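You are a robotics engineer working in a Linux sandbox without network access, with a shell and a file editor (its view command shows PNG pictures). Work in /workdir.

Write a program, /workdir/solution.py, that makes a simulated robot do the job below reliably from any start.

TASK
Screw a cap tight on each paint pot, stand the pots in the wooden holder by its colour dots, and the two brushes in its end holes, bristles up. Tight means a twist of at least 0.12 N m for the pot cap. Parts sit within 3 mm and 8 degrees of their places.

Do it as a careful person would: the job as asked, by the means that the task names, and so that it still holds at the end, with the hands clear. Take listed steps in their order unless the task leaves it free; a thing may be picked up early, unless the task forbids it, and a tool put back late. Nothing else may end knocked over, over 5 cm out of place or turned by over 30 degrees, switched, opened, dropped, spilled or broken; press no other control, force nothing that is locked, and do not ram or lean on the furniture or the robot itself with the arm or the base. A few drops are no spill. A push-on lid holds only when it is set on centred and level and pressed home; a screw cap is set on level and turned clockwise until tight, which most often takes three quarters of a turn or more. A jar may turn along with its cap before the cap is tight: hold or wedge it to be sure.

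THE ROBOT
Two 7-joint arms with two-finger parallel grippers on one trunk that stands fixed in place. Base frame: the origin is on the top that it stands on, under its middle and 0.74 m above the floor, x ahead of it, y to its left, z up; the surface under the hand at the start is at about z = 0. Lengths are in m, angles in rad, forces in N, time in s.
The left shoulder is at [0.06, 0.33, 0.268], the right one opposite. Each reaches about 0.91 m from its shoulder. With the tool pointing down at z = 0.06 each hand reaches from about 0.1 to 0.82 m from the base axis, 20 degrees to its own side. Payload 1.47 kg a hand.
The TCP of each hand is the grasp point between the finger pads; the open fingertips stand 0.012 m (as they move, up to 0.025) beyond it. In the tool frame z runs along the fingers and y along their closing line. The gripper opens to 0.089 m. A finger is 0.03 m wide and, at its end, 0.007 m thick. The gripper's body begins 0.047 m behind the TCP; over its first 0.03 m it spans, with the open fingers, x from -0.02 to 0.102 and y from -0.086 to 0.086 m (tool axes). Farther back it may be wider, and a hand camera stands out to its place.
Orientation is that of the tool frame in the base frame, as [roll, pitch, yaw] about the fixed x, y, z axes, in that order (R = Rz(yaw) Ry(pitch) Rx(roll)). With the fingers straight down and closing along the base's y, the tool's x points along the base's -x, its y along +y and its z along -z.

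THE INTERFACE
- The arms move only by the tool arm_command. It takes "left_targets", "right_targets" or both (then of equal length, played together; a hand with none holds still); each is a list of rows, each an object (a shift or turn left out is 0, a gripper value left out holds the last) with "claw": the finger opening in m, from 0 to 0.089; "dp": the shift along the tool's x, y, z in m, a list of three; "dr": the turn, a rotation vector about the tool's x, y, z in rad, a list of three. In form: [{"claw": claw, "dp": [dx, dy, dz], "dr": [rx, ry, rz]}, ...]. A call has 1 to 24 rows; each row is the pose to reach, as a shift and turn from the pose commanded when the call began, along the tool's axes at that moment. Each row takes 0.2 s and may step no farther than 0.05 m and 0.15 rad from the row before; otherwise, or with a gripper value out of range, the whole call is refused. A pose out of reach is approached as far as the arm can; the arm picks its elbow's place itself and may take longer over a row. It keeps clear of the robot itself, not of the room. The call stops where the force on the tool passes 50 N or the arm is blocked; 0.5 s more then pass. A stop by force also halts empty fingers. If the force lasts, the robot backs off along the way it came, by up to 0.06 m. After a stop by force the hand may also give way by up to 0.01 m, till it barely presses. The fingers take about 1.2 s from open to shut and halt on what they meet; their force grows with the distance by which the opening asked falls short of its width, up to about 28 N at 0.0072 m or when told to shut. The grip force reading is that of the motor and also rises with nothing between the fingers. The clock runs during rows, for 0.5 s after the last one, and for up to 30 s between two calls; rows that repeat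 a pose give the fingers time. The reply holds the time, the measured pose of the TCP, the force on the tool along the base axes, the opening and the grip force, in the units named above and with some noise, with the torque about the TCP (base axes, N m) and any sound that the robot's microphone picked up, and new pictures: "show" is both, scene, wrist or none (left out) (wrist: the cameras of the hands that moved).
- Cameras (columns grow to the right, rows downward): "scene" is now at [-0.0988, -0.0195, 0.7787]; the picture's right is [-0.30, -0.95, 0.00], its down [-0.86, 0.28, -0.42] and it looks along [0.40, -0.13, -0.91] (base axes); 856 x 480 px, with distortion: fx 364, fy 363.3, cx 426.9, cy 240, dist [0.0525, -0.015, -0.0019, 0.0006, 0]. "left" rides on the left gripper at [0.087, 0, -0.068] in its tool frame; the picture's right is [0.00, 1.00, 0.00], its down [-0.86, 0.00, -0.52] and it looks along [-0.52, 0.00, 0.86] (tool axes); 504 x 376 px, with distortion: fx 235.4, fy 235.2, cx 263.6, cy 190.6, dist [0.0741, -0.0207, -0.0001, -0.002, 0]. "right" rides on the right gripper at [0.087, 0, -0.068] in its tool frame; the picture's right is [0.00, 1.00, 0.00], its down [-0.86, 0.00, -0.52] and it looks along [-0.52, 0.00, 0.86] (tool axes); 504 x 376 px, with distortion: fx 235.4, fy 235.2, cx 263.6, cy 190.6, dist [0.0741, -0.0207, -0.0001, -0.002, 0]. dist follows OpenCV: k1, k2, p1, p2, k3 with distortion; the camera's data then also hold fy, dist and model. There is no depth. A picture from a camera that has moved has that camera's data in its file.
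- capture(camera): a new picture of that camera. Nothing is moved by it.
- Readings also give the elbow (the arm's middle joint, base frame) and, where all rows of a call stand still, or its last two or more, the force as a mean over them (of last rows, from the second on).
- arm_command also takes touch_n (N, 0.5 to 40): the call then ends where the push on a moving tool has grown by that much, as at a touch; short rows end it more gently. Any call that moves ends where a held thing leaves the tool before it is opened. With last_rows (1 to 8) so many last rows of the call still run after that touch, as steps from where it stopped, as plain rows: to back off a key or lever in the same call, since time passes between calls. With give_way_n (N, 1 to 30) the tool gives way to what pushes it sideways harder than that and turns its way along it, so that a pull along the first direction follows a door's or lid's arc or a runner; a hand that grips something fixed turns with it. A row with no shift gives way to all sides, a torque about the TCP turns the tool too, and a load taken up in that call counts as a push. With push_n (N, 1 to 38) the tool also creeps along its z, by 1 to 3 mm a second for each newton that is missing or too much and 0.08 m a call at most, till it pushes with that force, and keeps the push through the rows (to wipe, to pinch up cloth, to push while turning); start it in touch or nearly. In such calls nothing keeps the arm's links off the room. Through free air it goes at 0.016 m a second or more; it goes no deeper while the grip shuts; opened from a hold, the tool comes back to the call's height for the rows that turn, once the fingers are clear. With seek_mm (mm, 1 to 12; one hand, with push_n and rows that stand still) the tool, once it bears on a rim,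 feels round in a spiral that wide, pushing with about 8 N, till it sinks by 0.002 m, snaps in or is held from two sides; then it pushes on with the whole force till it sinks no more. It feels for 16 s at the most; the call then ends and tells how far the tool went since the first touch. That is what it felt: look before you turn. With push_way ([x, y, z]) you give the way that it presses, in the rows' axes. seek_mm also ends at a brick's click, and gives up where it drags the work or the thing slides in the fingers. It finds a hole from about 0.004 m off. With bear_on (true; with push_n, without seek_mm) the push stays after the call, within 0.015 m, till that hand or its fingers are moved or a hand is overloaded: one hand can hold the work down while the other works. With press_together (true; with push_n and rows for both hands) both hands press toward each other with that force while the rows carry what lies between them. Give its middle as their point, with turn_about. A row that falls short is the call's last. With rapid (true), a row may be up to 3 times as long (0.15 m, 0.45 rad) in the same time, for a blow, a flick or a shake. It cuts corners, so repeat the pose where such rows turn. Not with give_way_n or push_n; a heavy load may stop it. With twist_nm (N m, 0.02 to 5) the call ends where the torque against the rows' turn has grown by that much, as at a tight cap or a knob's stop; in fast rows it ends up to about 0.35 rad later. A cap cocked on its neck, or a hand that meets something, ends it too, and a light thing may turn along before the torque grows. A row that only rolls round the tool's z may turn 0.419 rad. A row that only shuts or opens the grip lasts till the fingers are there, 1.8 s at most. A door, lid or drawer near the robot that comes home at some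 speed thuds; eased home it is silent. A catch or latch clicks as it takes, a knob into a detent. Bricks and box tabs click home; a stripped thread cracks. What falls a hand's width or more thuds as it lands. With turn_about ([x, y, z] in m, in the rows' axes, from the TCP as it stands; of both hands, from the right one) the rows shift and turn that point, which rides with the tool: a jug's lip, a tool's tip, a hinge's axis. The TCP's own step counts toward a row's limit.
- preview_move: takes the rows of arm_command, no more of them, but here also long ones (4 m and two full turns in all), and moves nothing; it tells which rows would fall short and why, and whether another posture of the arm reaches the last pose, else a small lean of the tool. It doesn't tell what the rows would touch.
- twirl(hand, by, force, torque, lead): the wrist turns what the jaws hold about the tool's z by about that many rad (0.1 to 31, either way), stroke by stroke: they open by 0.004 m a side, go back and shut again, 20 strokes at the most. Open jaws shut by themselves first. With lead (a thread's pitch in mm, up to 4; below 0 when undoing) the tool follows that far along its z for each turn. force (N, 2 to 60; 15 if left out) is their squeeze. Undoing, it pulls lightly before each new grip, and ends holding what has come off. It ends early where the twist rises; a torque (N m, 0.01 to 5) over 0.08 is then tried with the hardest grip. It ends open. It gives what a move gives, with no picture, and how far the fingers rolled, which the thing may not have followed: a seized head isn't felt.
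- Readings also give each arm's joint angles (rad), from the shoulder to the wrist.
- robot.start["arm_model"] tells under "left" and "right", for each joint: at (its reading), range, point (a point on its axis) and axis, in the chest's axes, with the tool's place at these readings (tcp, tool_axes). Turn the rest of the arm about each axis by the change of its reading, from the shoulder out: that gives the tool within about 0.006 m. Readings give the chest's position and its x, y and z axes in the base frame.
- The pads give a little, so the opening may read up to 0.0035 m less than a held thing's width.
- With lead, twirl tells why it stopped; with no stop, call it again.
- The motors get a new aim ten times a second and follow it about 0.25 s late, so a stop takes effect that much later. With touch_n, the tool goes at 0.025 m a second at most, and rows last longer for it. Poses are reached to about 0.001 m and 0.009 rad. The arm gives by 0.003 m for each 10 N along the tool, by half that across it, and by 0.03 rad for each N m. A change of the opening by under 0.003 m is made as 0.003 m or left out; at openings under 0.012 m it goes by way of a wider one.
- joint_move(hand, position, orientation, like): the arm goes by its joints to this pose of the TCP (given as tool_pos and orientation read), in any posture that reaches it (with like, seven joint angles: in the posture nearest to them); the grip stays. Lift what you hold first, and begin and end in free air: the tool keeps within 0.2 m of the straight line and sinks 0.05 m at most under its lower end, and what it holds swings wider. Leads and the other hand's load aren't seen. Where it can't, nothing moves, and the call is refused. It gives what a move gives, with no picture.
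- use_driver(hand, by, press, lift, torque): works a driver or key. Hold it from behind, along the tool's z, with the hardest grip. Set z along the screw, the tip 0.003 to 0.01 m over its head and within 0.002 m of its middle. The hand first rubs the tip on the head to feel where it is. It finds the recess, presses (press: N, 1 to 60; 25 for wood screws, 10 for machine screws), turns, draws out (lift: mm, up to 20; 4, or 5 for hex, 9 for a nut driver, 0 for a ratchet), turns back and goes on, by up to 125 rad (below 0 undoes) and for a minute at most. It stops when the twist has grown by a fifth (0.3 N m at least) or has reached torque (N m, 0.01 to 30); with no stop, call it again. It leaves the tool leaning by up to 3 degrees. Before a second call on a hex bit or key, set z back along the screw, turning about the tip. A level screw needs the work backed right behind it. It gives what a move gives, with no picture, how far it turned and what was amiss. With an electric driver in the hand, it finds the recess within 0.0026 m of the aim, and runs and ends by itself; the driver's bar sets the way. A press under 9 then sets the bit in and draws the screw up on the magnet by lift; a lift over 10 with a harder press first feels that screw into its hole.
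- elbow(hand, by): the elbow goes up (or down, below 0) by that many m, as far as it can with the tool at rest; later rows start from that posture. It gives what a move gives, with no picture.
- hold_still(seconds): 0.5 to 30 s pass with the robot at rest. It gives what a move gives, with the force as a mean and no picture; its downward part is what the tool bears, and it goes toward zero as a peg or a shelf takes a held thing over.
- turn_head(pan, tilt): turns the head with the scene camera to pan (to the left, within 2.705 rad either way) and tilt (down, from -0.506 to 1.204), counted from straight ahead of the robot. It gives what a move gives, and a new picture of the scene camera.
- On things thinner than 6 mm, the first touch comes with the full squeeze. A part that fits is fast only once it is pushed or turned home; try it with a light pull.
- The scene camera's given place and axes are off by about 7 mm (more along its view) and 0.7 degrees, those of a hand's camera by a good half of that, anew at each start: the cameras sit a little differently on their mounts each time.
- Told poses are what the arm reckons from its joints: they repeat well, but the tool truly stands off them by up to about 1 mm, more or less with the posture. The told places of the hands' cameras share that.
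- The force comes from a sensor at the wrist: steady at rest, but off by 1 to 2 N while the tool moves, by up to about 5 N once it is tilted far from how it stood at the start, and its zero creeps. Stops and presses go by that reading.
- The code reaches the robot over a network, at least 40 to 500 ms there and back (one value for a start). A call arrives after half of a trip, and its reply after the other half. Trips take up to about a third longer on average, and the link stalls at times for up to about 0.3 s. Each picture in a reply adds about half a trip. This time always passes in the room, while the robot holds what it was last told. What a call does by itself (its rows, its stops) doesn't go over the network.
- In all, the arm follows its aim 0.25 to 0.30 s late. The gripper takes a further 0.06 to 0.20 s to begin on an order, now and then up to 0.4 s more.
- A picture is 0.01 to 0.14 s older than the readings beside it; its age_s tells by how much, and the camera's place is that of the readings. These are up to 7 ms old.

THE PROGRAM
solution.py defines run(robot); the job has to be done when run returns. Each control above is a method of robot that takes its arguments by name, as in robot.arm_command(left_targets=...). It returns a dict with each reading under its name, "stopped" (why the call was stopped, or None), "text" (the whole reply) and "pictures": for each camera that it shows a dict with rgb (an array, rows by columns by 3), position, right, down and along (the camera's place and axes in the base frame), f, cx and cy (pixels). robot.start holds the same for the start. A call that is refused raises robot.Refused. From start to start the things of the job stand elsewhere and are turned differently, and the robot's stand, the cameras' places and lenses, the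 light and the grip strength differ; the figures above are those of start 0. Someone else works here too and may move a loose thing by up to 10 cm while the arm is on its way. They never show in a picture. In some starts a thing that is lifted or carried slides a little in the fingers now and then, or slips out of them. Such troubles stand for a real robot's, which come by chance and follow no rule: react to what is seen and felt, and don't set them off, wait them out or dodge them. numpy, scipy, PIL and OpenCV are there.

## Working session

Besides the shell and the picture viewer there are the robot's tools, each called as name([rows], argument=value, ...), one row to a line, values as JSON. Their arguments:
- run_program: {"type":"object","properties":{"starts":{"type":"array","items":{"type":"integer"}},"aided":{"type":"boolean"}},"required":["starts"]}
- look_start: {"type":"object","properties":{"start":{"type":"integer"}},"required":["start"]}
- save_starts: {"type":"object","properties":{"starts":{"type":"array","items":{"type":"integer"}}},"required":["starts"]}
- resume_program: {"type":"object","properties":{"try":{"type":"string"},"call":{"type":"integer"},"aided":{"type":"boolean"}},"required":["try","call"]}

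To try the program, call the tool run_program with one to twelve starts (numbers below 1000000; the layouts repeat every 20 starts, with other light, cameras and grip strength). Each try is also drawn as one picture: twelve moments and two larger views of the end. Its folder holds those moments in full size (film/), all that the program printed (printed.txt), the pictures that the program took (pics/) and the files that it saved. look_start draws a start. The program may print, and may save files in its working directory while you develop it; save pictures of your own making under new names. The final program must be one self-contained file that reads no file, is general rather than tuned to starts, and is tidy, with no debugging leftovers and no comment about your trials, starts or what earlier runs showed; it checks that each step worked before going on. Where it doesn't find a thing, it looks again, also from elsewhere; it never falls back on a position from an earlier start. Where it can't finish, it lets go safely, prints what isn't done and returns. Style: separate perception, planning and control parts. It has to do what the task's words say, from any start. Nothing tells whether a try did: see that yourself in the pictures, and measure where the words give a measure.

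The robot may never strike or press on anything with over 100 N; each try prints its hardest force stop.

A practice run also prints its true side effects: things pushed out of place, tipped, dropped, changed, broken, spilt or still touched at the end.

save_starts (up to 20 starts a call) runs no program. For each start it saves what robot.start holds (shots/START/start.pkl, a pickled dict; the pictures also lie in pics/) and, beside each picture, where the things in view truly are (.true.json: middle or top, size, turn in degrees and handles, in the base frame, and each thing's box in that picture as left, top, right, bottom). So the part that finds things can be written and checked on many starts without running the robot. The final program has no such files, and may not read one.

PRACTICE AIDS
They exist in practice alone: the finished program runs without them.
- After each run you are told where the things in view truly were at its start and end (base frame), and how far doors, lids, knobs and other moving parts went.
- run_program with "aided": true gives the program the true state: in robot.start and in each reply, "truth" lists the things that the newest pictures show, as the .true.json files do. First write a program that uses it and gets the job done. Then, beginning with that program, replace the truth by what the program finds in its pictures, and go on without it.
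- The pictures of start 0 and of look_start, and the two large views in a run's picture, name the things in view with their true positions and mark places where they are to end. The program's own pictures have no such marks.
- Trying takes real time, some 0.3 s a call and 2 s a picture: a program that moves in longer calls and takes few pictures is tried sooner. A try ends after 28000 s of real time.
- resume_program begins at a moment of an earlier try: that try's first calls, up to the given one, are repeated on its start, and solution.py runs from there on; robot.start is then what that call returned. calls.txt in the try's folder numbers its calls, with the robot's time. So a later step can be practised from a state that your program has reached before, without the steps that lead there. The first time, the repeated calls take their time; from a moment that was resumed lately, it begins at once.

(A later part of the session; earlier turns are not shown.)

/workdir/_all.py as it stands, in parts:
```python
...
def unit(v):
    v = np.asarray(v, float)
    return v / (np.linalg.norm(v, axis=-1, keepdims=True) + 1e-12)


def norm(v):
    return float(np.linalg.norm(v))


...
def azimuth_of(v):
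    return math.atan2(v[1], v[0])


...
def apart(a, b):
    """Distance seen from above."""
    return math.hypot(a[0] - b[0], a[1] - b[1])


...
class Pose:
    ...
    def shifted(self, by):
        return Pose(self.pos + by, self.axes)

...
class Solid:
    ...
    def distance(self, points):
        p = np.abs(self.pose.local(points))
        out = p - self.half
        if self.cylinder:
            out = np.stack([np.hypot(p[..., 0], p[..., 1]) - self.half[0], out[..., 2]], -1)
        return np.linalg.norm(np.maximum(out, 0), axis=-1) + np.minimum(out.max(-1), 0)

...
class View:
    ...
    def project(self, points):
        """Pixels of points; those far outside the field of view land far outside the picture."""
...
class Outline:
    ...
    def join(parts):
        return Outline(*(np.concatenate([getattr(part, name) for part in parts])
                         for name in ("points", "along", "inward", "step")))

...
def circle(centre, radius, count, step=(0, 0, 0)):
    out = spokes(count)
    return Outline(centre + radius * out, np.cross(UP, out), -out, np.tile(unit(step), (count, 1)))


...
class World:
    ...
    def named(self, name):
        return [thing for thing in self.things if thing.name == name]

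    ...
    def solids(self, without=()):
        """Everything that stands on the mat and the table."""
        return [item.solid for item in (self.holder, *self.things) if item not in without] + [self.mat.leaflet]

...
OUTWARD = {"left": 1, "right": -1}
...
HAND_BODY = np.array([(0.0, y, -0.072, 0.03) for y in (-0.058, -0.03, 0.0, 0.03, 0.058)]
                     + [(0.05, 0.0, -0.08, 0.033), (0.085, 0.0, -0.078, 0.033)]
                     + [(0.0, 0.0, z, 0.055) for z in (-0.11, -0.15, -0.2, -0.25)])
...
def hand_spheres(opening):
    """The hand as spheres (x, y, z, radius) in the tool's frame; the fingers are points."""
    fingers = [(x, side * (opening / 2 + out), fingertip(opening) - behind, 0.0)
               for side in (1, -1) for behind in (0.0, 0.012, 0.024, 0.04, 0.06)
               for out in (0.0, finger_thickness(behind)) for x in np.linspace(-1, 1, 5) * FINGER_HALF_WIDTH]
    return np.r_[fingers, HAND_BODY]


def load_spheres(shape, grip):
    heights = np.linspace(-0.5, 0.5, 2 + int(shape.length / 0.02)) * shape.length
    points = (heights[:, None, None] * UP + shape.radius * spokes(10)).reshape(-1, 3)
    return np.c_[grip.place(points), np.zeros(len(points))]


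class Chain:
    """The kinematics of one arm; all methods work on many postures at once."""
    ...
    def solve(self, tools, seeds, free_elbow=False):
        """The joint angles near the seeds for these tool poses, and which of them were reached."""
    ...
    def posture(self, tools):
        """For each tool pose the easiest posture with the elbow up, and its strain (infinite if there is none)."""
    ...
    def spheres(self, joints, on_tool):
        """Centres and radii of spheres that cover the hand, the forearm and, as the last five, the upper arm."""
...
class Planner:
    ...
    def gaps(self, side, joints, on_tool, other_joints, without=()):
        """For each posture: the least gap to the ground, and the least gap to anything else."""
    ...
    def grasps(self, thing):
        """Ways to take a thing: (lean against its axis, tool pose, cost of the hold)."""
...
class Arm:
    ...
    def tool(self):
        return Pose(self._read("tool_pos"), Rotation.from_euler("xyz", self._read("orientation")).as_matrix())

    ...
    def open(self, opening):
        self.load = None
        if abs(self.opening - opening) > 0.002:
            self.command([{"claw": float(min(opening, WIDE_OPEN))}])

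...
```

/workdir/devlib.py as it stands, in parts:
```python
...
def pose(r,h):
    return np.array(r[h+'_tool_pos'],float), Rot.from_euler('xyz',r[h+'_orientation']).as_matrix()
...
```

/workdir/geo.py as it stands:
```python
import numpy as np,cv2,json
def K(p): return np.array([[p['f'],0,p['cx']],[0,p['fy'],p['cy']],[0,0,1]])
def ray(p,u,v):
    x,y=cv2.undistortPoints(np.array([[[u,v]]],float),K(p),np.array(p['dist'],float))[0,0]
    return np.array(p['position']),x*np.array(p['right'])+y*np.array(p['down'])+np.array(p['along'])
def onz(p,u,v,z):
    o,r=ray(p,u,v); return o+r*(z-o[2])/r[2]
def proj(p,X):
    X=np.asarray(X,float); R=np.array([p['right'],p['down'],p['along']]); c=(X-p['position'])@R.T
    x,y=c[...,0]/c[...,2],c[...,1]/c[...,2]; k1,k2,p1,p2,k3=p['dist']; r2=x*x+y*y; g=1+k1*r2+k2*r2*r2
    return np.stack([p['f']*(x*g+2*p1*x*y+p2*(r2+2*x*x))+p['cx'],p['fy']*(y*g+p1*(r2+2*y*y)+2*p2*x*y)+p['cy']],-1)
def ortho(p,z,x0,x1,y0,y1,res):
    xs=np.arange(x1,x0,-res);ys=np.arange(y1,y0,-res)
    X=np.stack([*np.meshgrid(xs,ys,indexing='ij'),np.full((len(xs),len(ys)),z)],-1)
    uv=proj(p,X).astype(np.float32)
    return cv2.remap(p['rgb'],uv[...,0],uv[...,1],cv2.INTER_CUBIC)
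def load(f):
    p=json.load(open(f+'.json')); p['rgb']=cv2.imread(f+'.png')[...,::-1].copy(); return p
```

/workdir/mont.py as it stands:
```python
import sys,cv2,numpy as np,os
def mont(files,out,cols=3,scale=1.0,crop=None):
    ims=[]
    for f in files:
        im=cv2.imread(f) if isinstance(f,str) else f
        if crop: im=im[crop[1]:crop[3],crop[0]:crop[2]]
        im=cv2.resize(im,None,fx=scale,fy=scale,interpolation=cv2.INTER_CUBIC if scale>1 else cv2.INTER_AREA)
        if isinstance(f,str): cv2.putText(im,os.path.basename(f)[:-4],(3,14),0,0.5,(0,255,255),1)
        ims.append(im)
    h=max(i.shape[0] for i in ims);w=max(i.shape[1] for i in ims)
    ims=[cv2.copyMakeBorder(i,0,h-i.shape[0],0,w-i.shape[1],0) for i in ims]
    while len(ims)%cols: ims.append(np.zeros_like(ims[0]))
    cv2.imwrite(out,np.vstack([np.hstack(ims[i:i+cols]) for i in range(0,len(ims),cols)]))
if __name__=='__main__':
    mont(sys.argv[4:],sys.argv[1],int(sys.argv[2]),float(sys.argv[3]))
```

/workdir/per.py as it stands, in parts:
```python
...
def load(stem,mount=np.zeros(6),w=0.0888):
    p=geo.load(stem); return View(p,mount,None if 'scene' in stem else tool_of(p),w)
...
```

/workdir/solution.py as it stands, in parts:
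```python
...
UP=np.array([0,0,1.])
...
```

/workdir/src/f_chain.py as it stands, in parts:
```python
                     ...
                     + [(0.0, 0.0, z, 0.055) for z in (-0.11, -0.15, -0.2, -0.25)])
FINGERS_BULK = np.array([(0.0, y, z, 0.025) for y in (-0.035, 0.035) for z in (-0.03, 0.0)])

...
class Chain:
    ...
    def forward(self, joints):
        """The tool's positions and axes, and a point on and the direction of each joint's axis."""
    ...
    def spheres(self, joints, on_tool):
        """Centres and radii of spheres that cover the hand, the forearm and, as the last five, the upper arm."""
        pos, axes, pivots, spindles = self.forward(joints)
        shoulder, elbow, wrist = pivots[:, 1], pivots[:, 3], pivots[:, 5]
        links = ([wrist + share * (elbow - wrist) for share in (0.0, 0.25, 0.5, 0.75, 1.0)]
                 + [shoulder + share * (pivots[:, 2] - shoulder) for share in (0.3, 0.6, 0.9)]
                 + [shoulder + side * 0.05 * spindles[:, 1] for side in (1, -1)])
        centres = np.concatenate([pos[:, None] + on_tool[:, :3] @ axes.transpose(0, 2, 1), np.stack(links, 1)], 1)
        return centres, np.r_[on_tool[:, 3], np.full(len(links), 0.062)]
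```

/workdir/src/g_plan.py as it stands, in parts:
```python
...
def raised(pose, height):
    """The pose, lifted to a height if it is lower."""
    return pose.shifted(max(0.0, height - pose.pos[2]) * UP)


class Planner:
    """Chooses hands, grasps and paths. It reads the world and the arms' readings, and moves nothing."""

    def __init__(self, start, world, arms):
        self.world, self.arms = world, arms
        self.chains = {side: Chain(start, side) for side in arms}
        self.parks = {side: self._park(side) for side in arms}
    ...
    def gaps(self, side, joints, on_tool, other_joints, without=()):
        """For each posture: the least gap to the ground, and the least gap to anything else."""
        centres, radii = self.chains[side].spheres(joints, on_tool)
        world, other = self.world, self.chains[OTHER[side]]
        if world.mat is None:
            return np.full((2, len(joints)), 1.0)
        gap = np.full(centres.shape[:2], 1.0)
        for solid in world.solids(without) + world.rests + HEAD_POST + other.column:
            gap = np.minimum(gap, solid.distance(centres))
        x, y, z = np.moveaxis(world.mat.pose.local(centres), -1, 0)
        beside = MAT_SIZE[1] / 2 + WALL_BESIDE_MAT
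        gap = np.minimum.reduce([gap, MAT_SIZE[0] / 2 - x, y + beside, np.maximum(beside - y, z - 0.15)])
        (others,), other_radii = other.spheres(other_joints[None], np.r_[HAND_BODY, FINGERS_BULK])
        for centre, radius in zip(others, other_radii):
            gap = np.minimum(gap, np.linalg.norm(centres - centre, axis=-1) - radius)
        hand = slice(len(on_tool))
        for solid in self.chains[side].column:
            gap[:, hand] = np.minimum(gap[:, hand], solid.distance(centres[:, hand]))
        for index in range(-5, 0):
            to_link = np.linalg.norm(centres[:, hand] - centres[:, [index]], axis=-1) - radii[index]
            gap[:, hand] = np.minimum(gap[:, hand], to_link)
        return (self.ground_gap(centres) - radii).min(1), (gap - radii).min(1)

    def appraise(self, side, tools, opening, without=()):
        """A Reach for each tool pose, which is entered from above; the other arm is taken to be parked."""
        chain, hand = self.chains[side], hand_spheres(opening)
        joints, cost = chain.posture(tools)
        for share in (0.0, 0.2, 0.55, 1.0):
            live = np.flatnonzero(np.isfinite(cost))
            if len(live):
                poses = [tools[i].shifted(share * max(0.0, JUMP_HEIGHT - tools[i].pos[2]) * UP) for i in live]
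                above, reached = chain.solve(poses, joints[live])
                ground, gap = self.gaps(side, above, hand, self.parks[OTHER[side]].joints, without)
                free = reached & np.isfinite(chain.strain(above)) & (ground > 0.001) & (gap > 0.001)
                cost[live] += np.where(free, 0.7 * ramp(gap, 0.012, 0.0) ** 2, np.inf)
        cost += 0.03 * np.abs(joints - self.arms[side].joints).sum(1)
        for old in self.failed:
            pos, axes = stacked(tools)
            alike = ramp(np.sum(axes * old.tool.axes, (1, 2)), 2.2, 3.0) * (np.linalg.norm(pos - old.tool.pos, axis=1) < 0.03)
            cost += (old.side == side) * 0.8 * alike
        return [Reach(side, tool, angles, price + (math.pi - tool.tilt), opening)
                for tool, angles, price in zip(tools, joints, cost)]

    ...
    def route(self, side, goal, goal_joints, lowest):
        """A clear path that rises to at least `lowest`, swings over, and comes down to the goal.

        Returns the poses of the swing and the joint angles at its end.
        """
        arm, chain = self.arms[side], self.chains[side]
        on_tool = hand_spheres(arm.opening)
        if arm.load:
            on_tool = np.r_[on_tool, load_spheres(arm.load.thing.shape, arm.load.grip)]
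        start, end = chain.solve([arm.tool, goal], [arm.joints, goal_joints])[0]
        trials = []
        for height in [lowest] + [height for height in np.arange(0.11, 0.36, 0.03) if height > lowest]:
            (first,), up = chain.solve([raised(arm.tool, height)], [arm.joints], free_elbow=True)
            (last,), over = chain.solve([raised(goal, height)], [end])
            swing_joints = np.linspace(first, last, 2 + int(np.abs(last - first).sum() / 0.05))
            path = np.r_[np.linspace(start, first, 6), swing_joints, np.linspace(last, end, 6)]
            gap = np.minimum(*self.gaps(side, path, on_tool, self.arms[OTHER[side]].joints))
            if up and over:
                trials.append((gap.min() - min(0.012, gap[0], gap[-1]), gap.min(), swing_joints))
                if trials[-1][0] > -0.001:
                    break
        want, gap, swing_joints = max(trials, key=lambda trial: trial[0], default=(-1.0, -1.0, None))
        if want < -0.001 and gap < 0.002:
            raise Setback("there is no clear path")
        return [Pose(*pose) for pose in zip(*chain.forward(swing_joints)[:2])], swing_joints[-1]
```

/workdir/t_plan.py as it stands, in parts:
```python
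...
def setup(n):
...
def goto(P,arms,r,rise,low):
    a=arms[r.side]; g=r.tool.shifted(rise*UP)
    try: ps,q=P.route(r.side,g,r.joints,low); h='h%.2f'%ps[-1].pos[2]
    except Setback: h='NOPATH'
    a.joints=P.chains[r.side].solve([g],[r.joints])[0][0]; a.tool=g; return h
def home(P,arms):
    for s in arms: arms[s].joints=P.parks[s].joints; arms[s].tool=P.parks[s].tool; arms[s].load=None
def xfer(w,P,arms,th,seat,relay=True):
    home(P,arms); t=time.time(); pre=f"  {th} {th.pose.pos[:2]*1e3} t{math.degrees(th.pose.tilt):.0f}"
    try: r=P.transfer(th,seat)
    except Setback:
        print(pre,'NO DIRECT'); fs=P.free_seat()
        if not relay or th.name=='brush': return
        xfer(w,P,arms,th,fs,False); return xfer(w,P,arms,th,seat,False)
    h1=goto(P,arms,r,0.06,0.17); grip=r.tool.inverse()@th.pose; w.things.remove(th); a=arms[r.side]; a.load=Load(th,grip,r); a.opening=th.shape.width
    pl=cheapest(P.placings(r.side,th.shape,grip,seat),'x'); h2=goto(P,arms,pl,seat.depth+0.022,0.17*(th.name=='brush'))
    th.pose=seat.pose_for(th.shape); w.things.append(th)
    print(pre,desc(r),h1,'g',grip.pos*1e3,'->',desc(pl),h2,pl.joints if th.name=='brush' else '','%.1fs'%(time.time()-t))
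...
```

```bash
cd /workdir && cat > t_dbg.py <<'E'
from t_plan import *
def who(P,side,q,on,oq,without=()):
    c,r=P.chains[side].spheres(q[None],on); c=c[0]; w=P.world; out=[]
    names=[str(i) if isinstance(i,Thing) else 'holder' for i in (w.holder,*w.things) if i not in without]+['leaflet']+['rest']*len(w.rests)+['post']*3+['col']*2
    for n,s in zip(names,w.solids(without)+w.rests+HEAD_POST+P.chains[OTHER[side]].column):
        d=s.distance(c)-r; out.append((d.min(),n,d.argmin()-len(on)))
    (o,),orr=P.chains[OTHER[side]].spheres(oq[None],np.r_[HAND_BODY,FINGERS_BULK])
    for k,(cc,rr) in enumerate(zip(o,orr)):
        d=np.linalg.norm(c-cc,axis=-1)-rr-r; out.append((d.min(),'oth%d'%(k-len(o)),d.argmin()-len(on)))
    return ' '.join('%s/%d:%.0f'%(n,i,d*1e3) for d,n,i in sorted(out)[:3])
if __name__=='__main__':
  w,P,arms=setup(7)
  cap=min(w.named('cap'),key=lambda c:apart(c.pose.pos,(0.137,-0.27)))
  G=list(P.grasps(cap)); print(len(G)); print(P.parks['right'].joints)
  for side in ['left']:
    tools=[g[1] for g in G]; q,c=P.chains[side].posture(tools)
    gr,gap=P.gaps(side,q,hand_spheres(0.052),P.parks[OTHER[side]].joints,[cap])
    for g,qq,cc,a,b in zip(G,q,c,gr,gap):
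        if np.isfinite(cc) and b>-0.03:
            print(side,'lean %.0f az %.0f tilt %.0f'%(np.degrees(g[0]),np.degrees(azimuth_of(g[1].axes[:,0])),180-np.degrees(g[1].tilt)),'weak %.2f'%g[2])
            for h in (0,0.03,0.06,0.15):
                q2=P.chains[side].solve([g[1].shifted(h*UP)],[qq])[0][0]
                print('    ',h,who(P,side,q2,hand_spheres(0.052),P.parks['right'].joints,[cap]))
E
python3 t_dbg.py 2>&1 | head -70 | cut -c1-200; ls runs/ view | head -60
```

```text
51
[-0.2  -0.61  0.    2.52  0.    1.23 -0.  ]
left lean 30 az 180 tilt 9 weak 0.32
     0 col/-5:-29 oth-2/-1:-16 col/-52:-7
     0.03 col/-5:-29 oth-2/-2:-23 post/3:8
     0.06 col/-5:-29 oth-2/-3:-26 post/3:10
     0.15 oth-2/-5:-80 col/-5:-29 oth-9/-1:5
left lean 30 az 167 tilt 11 weak 1.16
     0 oth-2/0:-26 col/-5:-21 col/-52:-6
     0.03 oth-2/-2:-25 col/-5:-21 post/3:5
     0.06 oth-2/-3:-29 col/-5:-21 post/3:6
     0.15 oth-2/-5:-73 col/-5:-21 oth-9/-1:-21
left lean -30 az -13 tilt 11 weak 1.16
     0 oth-2/0:-26 col/-7:-17 col/-106:-6
     0.03 oth-2/-2:-25 col/-7:-17 post/3:5
     0.06 oth-2/-3:-29 col/-7:-17 post/3:6
     0.15 oth-2/-4:-35 oth-9/-1:-21 col/-7:-17
left lean -30 az -0 tilt 9 weak 0.32
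     0 oth-2/-1:-16 col/-106:-7 col/-4:-4
     0.03 oth-2/-2:-23 col/-4:-4 post/3:8
     0.06 oth-2/-3:-26 col/-4:-4 post/3:10
     0.15 oth-2/-4:-35 col/-4:-4 oth-9/-1:5
left lean -30 az 13 tilt 11 weak 1.16
     0 oth-2/-2:-13 col/-106:1 col/-4:5
     0.03 oth-2/-2:-19 col/-4:5 post/2:11
     0.06 oth-2/-3:-24 col/-4:5 post/2:11
     0.15 oth-2/-4:-31 col/-4:5 post/2:10
left lean -30 az 26 tilt 15 weak 0.84
     0 oth-2/-2:1 cap/-42:2 post/2:3
     0.03 oth-2/-2:-6 post/2:4 cap/-52:16
     0.06 oth-2/-3:-14 post/2:5 col/-4:18
     0.15 oth-2/-4:-23 post/2:8 col/-4:18
left lean 45 az 180 tilt 24 weak 0.34
     0 col/-5:-22 col/-52:-3 cap/-95:7
     0.03 col/-5:-22 oth-2/-5:9 cap/-106:18
     0.06 col/-5:-22 oth-2/-5:-20 post/3:37
     0.15 oth-2/-5:-65 col/-5:-22 oth-5/-5:13
left lean 45 az -157 tilt 28 weak 1.09
     0 col/-5:-19 cap/-96:5 col/-57:13
     0.03 col/-5:-19 oth-2/-5:5 cap/-106:20
     0.06 oth-2/-5:-24 col/-5:-18 post/2:23
     0.15 oth-2/-5:-60 col/-5:-19 oth-5/-5:13
left lean -45 az -0 tilt 24 weak 0.34
     0 col/-106:-3 col/-106:4 cap/-43:7
     0.03 col/-106:4 cap/-52:18 col/-104:22
     0.06 col/-106:4 oth-2/-3:17 post/3:37
     0.15 oth-2/-4:-4 col/-106:4 oth-9/-1:21
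left lean -45 az 23 tilt 28 weak 1.09
     0 cap/-42:5 col/-111:13 cap/-5:18
     0.03 cap/-52:20 col/-111:20 post/2:21
     0.06 col/-111:20 oth-2/-4:22 post/2:23
     0.15 oth-2/-4:0 col/-111:20 post/2:30
left lean 60 az 180 tilt 39 weak 0.42
     0 col/-5:-1 col/-53:1 cap/-95:8
     0.03 col/-5:-1 oth-2/-5:14 cap/-106:17
     0.06 oth-2/-5:-11 col/-5:-1 oth-25/-1:14
     0.15 oth-2/-5:-33 col/-5:-1 oth-25/-1:21
runs/:
002_start1
003_start0
004_start9
005_start9
006_start9
007_start9
008_start9
009_start9
010_start0
010_start2

view:
a.png
all0.png
all1.png
m.png
m1.png
```

View /workdir/shots/7/pics/000_scene.png

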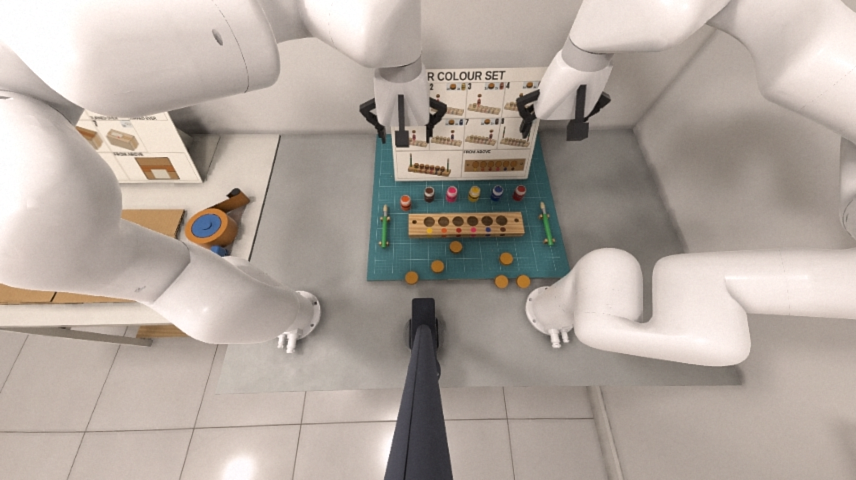

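```bash
cd /workdir && cat > t_sph.py <<'E'
from per import *
ims=[]
for n in (7,0,3,12):
    st=pickle.load(open(f'shots/{n}/start.pkl','rb')); v=load(f'shots/{n}/pics/000_scene')
    im=cv2.resize(st['pictures']['scene']['rgb'][...,::-1].copy(),None,fx=1,fy=1)
    for side in OUTWARD:
        ch=Chain(st,side); q=np.array(st[f'{side}_joint angles']); print(n,side,q)
        (c,),r=ch.spheres(q[None],HAND_BODY)
        for cc,rr in list(zip(c,r))[-5:]:
            d=unit(cc-v.pos); a=unit(np.cross(d,UP+0.01)); b=np.cross(d,a); t=np.linspace(0,6.3,60)[:,None]
            for p in v.project(cc+rr*(np.cos(t)*a+np.sin(t)*b)): cv2.circle(im,(int(p[0]),int(p[1])),1,(0,0,255),-1)
    ims.append(im)
cv2.imwrite('view/a.png',np.vstack([np.hstack(ims[:2]),np.hstack(ims[2:])]))
E
python3 t_sph.py | head
```

```text
7 left [ 0.57 -0.12  0.16  1.99  0.02  1.27 -2.43]
7 right [ 1.26 -0.81 -0.73  2.26 -0.5   1.55 -2.42]
0 left [ 0.61 -0.15  0.1   1.96  0.01  1.33 -2.44]
0 right [-0.98 -0.58  0.69  2.24  0.36  1.38  2.7 ]
3 left [ 0.62 -0.47 -0.29  2.22 -0.13  1.38 -2.75]
3 right [ 1.41 -0.53 -0.88  2.24 -0.41  1.28 -2.42]
12 left [ 0.56 -0.14  0.15  1.97  0.02  1.31 -2.44]
12 right [ 1.27 -0.83 -0.68  2.14 -0.48  1.69 -2.43]
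```

View /workdir/view/a.png

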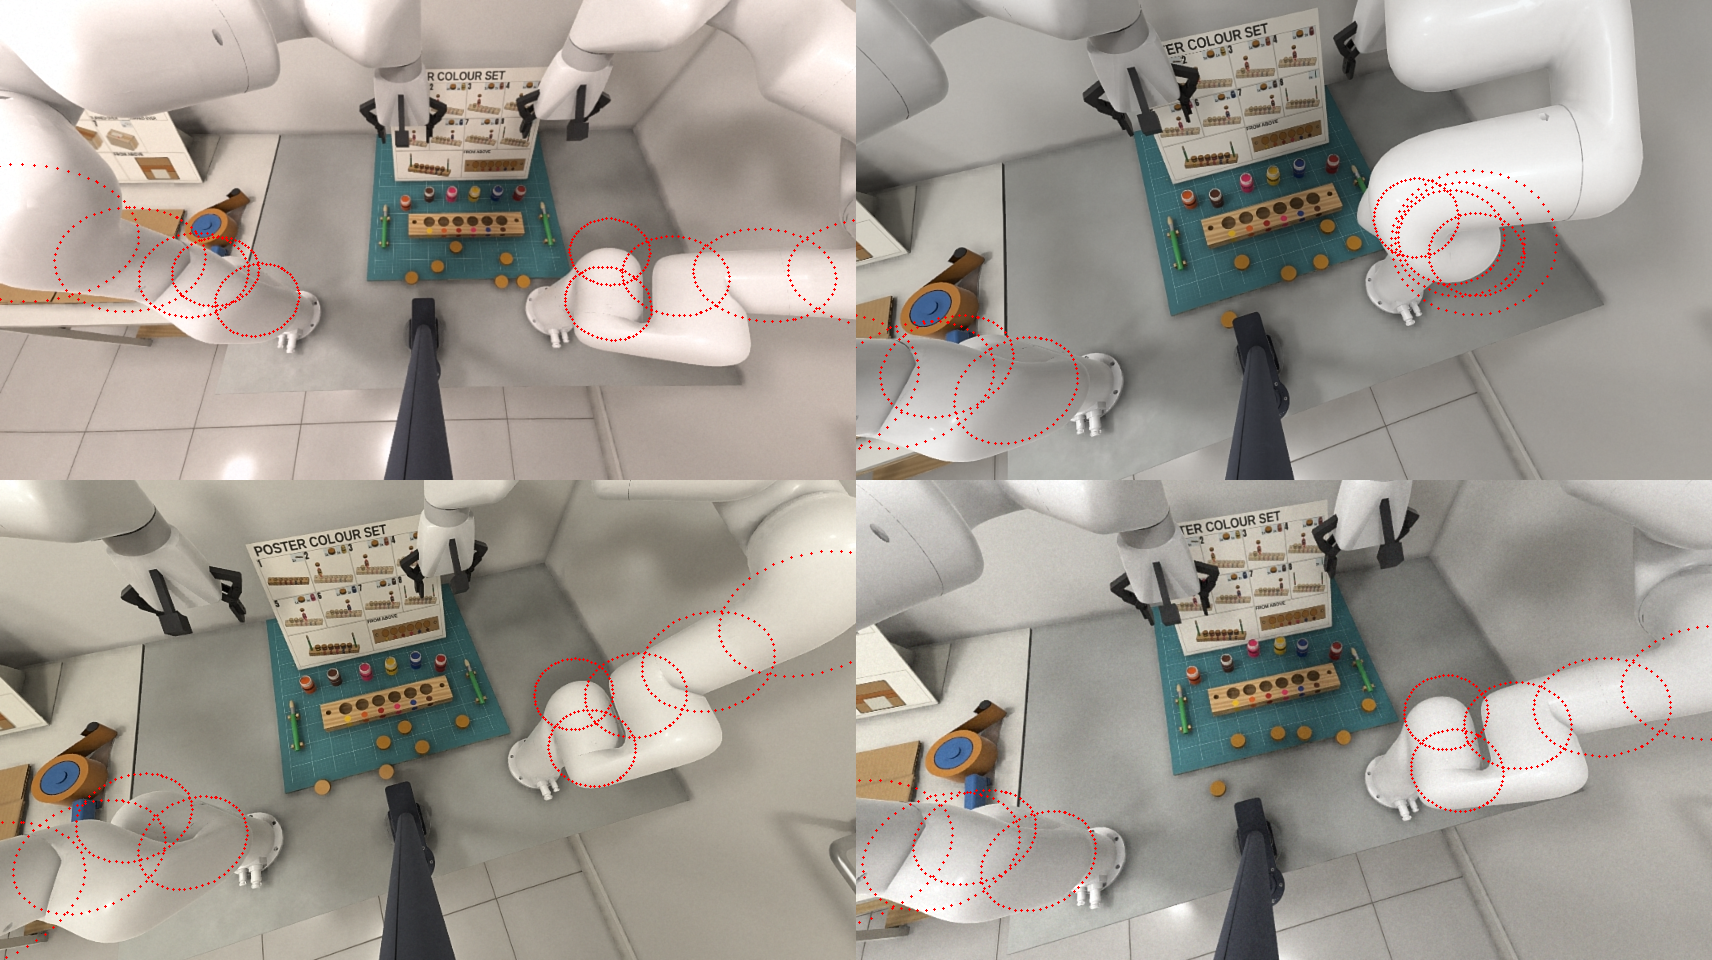

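```bash
cd /workdir && cat > ed.py <<'E'
def sub(f,a,b,n=1):
    f='/workdir/src/'+f if not f.startswith('/') else f
    s=open(f).read(); assert a in s,(f,a[:80]); open(f,'w').write(s.replace(a,b,n))
E
python3 - <<'E'
from ed import sub
sub('f_chain.py','''        """Centres and radii of spheres that cover the hand, the forearm and, as the last five, the upper arm."""
        pos, axes, pivots, spindles = self.forward(joints)
        shoulder, elbow, wrist = pivots[:, 1], pivots[:, 3], pivots[:, 5]
        links = ([wrist + share * (elbow - wrist) for share in (0.0, 0.25, 0.5, 0.75, 1.0)]
                 + [shoulder + share * (pivots[:, 2] - shoulder) for share in (0.3, 0.6, 0.9)]
                 + [shoulder + side * 0.05 * spindles[:, 1] for side in (1, -1)])
        centres = np.concatenate([pos[:, None] + on_tool[:, :3] @ axes.transpose(0, 2, 1), np.stack(links, 1)], 1)
        return centres, np.r_[on_tool[:, 3], np.full(len(links), 0.062)]''','''        """Centres and radii of spheres that cover the hand, the forearm and, last, the upper arm."""
        pos, axes, pivots, spindles = self.forward(joints)
        shoulder, elbow, wrist = pivots[:, 1], pivots[:, 3], pivots[:, 5]
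        links = ([wrist + share * (elbow - wrist) for share, _ in FOREARM]
                 + [shoulder + share * (pivots[:, 2] - shoulder) + out * spindles[:, 1] for share, out, _ in UPPER_ARM])
        centres = np.concatenate([pos[:, None] + on_tool[:, :3] @ axes.transpose(0, 2, 1), np.stack(links, 1)], 1)
        return centres, np.r_[on_tool[:, 3], FOREARM[:, -1], UPPER_ARM[:, -1]]''')
sub('f_chain.py','''FINGERS_BULK =''','''FOREARM = np.array([(share, 0.06) for share in (0.0, 0.25, 0.5, 0.75, 1.0)])      # share of its length, radius
UPPER_ARM = np.array([(0.0, -0.01, 0.058), (0.45, 0.0, 0.055), (0.7, 0.0, 0.055), (0.95, 0.0, 0.055)]
                     + [(share, 0.07, 0.052) for share in (0.0, 0.2, 0.4)])     # share, offset to the side, radius
FINGERS_BULK =''')
sub('g_plan.py',"for index in range(-5, 0):","for index in range(-len(UPPER_ARM), 0):")
E
sed -i 's/\[-5:\]/[-12:]/' t_sph.py; python3 t_sph.py >/dev/null; python3 t_dbg.py | grep -A4 -E "lean -45|lean -30 az 26" | cut -c1-150
```

```text
left lean -30 az 26 tilt 15 weak 0.84
     0 oth-3/-2:-2 cap/-42:2 post/2:5
     0.03 oth-3/-2:-10 post/2:6 cap/-52:16
     0.06 oth-3/-3:-16 post/2:7 col/-4:18
     0.15 oth-3/-4:-25 oth-2/-4:6 post/2:10
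--
left lean -45 az -0 tilt 24 weak 0.34
     0 col/-106:-3 col/-106:4 cap/-43:7
     0.03 col/-106:4 cap/-52:18 col/-104:22
     0.06 col/-106:4 oth-3/-3:23 post/3:39
     0.15 oth-3/-4:2 col/-106:4 oth-7/-7:23
left lean -45 az 23 tilt 28 weak 1.09
     0 cap/-42:5 col/-111:13 cap/-5:18
     0.03 cap/-52:20 col/-111:20 post/2:23
     0.06 col/-111:20 oth-3/-3:21 post/2:25
     0.15 oth-3/-4:-1 col/-111:20 post/2:32
```

View /workdir/view/a.png

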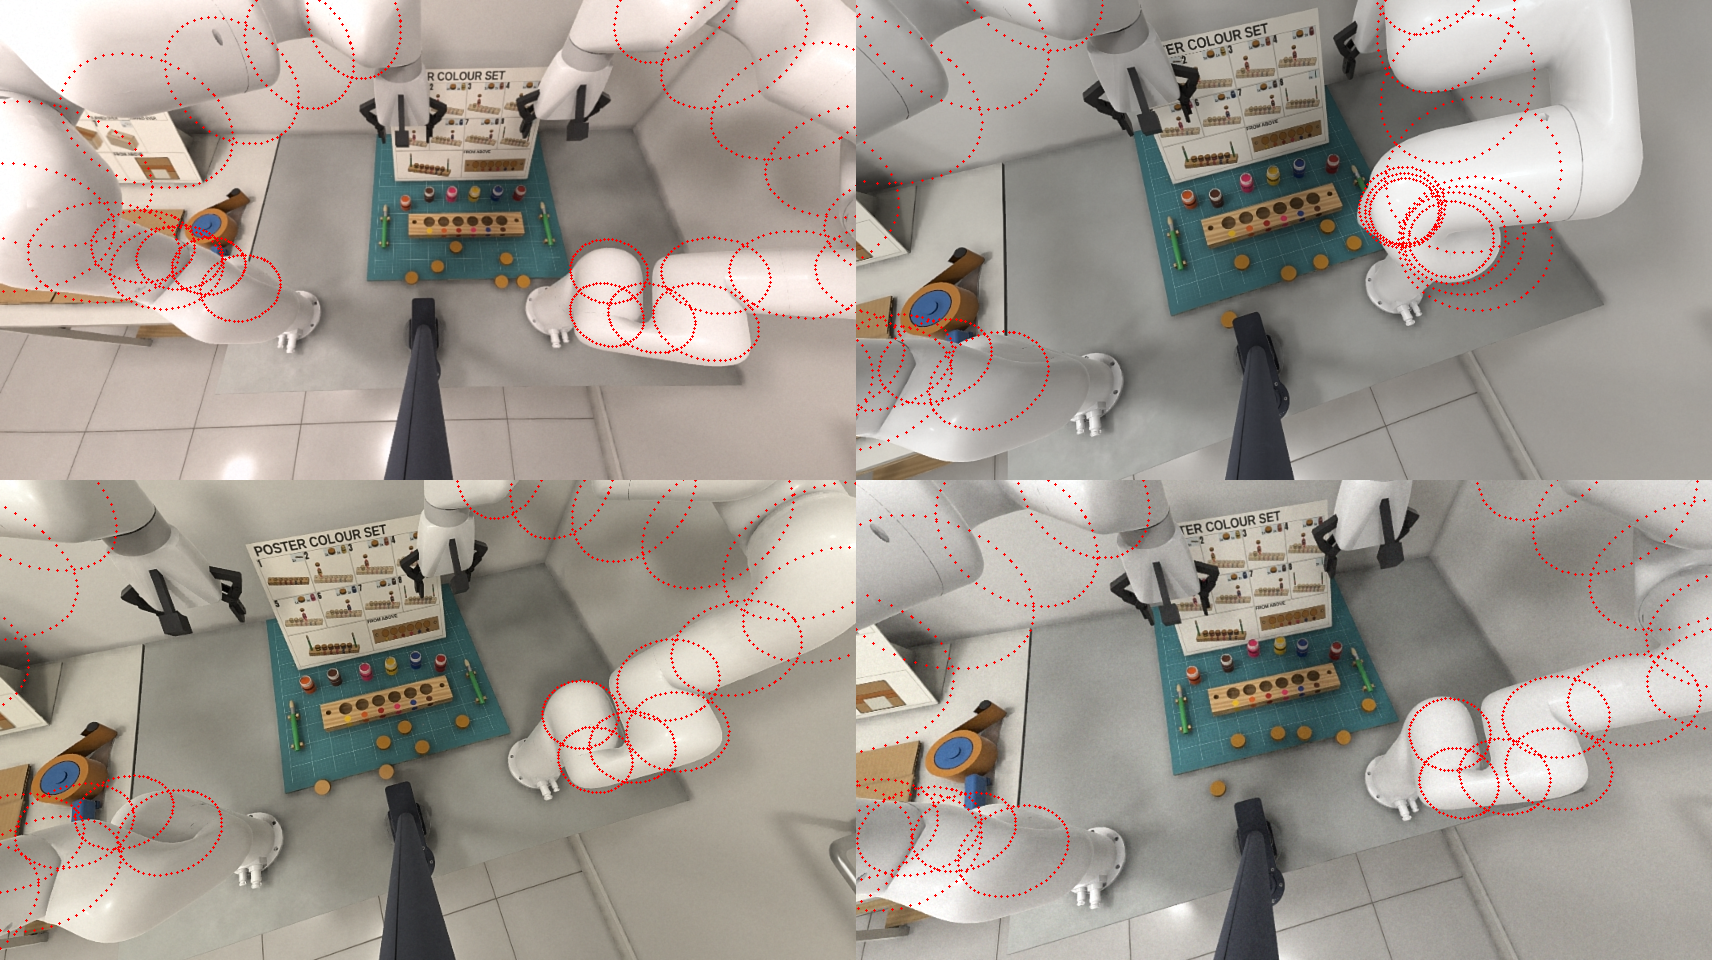

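```bash
cd /workdir && python3 - <<'E'
from ed import sub
sub('g_plan.py','''    return pose.shifted(max(0.0, height - pose.pos[2]) * UP)

''','''    return pose.shifted(max(0.0, height - pose.pos[2]) * UP)


def drawn_back(tool, height):
    """The tool pose, raised to a height: along its own axis if the fingers point down more than sideways."""
    way = tool.z / tool.z[2] if tool.z[2] < -0.6 else UP
    return tool.shifted(max(0.0, height - tool.pos[2]) * way)

''')
sub('g_plan.py',"poses = [tools[i].shifted(share * max(0.0, JUMP_HEIGHT - tools[i].pos[2]) * UP) for i in live]",
"poses = [drawn_back(tools[i], tools[i].pos[2] + share * (JUMP_HEIGHT - tools[i].pos[2])) for i in live]")
sub('g_plan.py',"chain.solve([raised(arm.tool, height)]","chain.solve([drawn_back(arm.tool, height)]")
sub('g_plan.py',"chain.solve([raised(goal, height)]","chain.solve([drawn_back(goal, height)]")
sub('/workdir/t_plan.py',"g=r.tool.shifted(rise*UP)","g=drawn_back(r.tool,r.tool.pos[2]+rise) if not a.load else r.tool.shifted(rise*UP)")
sub('/workdir/t_plan.py',"except Setback: h='NOPATH'","""except Setback:
        h='NOPATH'; from t_dbg import who; ch=P.chains[r.side]; on=np.r_[hand_spheres(a.opening),load_spheres(a.load.thing.shape,a.load.grip)] if a.load else hand_spheres(a.opening)
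        s,e=ch.solve([drawn_back(a.tool,0.14),drawn_back(g,0.14)],[a.joints,r.joints])[0]
        for q in np.linspace(s,e,7): print('NO      ',q,ch.forward(q[None])[0][0]*1e3,who(P,r.side,q,on,arms[OTHER[r.side]].joints))""")
sub('/workdir/t_plan.py',"h1=goto(P,arms,r,0.06,0.17); grip","h1=goto(P,arms,r,0.06,0.17); arms[r.side].tool=r.tool.shifted(0.04*UP); grip")
E
(timeout 550 python3 t_plan.py 0 1 2 3 4 5 6 7 8 9 > /tmp/p1.txt 2>&1 &) ; timeout 550 python3 t_plan.py 10 11 12 13 14 15 16 17 18 19 > /tmp/p2.txt 2>&1; sleep 15;  cat /tmp/p1.txt /tmp/p2.txt | grep -E "layout|NO|Error|Setback|cap.* c[2-9]\." | cut -c1-200 | head -90
```

```text
layout 0
  cap [100.  38.] t0 l az0 tilt30 c2.52 o52 h0.17 g [ 8.   0.  22.9] -> l az45 tilt30 c0.60 o46 h0.11  0.7s
NO       [1.3 0.4 0.  1.8 0.3 0.8 2.2] [ 186.2 -269.6  140. ] oth-3/-31:17 post/2:40 col/-31:50
NO       [1.3 0.5 0.  1.7 0.3 0.8 2.2] [ 219.1 -283.9  141.9] oth-3/-31:37 post/3:53 oth-15/-27:54
NO       [1.2 0.6 0.  1.6 0.3 0.8 2.2] [ 253.4 -294.9  143. ] oth-15/-27:25 oth-27/-22:39 oth-16/-27:43
NO       [1.2 0.6 0.  1.5 0.2 0.9 2.2] [ 288.7 -302.7  143.3] oth-15/-27:7 oth-27/-23:12 oth-16/-24:25
NO       [1.1 0.7 0.  1.3 0.2 0.9 2.2] [ 324.6 -306.9  142.9] oth-27/-23:-9 oth-15/-24:-0 oth-16/-24:6
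NO       [1.1 0.8 0.  1.2 0.2 1.  2.2] [ 360.8 -307.7  141.8] oth-27/-23:-13 oth-15/-24:-5 oth-16/-24:2
NO       [1.  0.8 0.  1.1 0.2 1.  2.2] [ 396.9 -304.8  140. ] oth-27/-23:1 oth-15/-24:9 oth-16/-24:15
  cap [ 179. -282.] t0 l az60 tilt15 c2.38 o52 h0.17 g [ 8.   0.  21.4] -> l az75 tilt15 c0.82 o46 NOPATH  1.0s
layout 1
layout 2
layout 3
layout 4
layout 5
layout 6
layout 7
  cap [ 137.1 -211. ] t21 l az26 tilt15 c2.15 o52 h0.17 g [ 0.   0.  22.9] -> l az90 tilt30 c0.62 o46 h0.10  1.1s
  cap [ 137.1 -270. ] t21 l az23 tilt28 c3.43 o52 h0.17 g [ 8.   0.  22.9] -> l az150 tilt45 c1.39 o46 h0.11  0.5s
layout 8
layout 9
layout 10
layout 11
layout 12
  cap [ 254. -343.] t0 r az0 tilt15 c2.20 o52 h0.17 g [ 8.   0.  21.4] -> r az0 tilt15 c0.30 o46 h0.10  1.1s
layout 13
layout 14
layout 15
layout 16
layout 17
layout 18
NO       [1.3 0.5 0.  1.6 0.  1.  0.5] [ 206. -245.  140.] oth-3/-24:27 col/-27:28 post/3:39
NO       [1.3 0.5 0.  1.5 0.  1.1 0.5] [ 238.8 -252.3  141.2] oth-15/-25:24 oth-16/-25:39 oth-11/-21:48
NO       [1.2 0.6 0.  1.5 0.  1.1 0.4] [ 272.4 -256.8  141.9] oth-15/-25:-1 oth-16/-25:19 oth-27/-22:37
NO       [1.2 0.7 0.  1.4 0.  1.1 0.4] [ 306.5 -258.4  142.1] oth-15/-25:-10 oth-27/-22:12 oth-16/-25:12
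NO       [1.1 0.7 0.  1.3 0.  1.2 0.3] [ 340.8 -257.2  141.9] oth-27/-22:-3 oth-15/-25:5 oth-16/-23:21
NO       [1.1 0.8 0.  1.2 0.  1.2 0.3] [ 375.  -253.1  141.2] oth-27/-22:-2 oth-15/-27:21 oth-16/-23:24
NO       [1.  0.8 0.  1.1 0.  1.2 0.2] [ 409. -246.  140.] oth-27/-22:14 oth-15/-27:23 oth-16/-23:40
  cap [ 206. -245.] t0 l az-45 tilt0 c0.80 o52 h0.17 g [ 0.   0.  19.9] -> l az-45 tilt0 c0.13 o46 NOPATH  1.4s
layout 19
NO       [1.3 0.4 0.  1.9 0.3 0.7 2.2] [ 163.2 -249.6  140. ] oth-3/-24:5 post/2:27 oth-2/-23:43
NO       [1.3 0.4 0.  1.8 0.3 0.8 2.2] [ 202.9 -266.9  142.6] oth-3/-31:28 post/2:49 col/-31:60
NO       [1.2 0.5 0.  1.6 0.3 0.8 2.2] [ 244.7 -279.8  144. ] oth-15/-27:40 oth-16/-27:55 oth-27/-23:55
NO       [1.2 0.6 0.  1.5 0.3 0.9 2.2] [ 288.1 -287.9  144.5] oth-15/-27:18 oth-27/-23:22 oth-16/-24:36
NO       [1.1 0.7 0.  1.4 0.2 0.9 2.2] [ 332.5 -291.2  143.9] oth-27/-23:2 oth-15/-24:13 oth-16/-24:18
NO       [1.  0.7 0.  1.3 0.2 1.  2.2] [ 377.3 -289.5  142.4] oth-27/-23:6 oth-15/-24:16 oth-16/-24:21
NO       [1.  0.8 0.  1.2 0.2 1.  2.2] [ 421.9 -282.8  140. ] oth-27/-23:31 oth-15/-24:41 oth-16/-24:46
  cap [ 156. -262.] t0 l az60 tilt15 c1.98 o52 h0.17 g [ 8.   0.  21.4] -> l az75 tilt15 c0.44 o46 NOPATH  1.0s
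```

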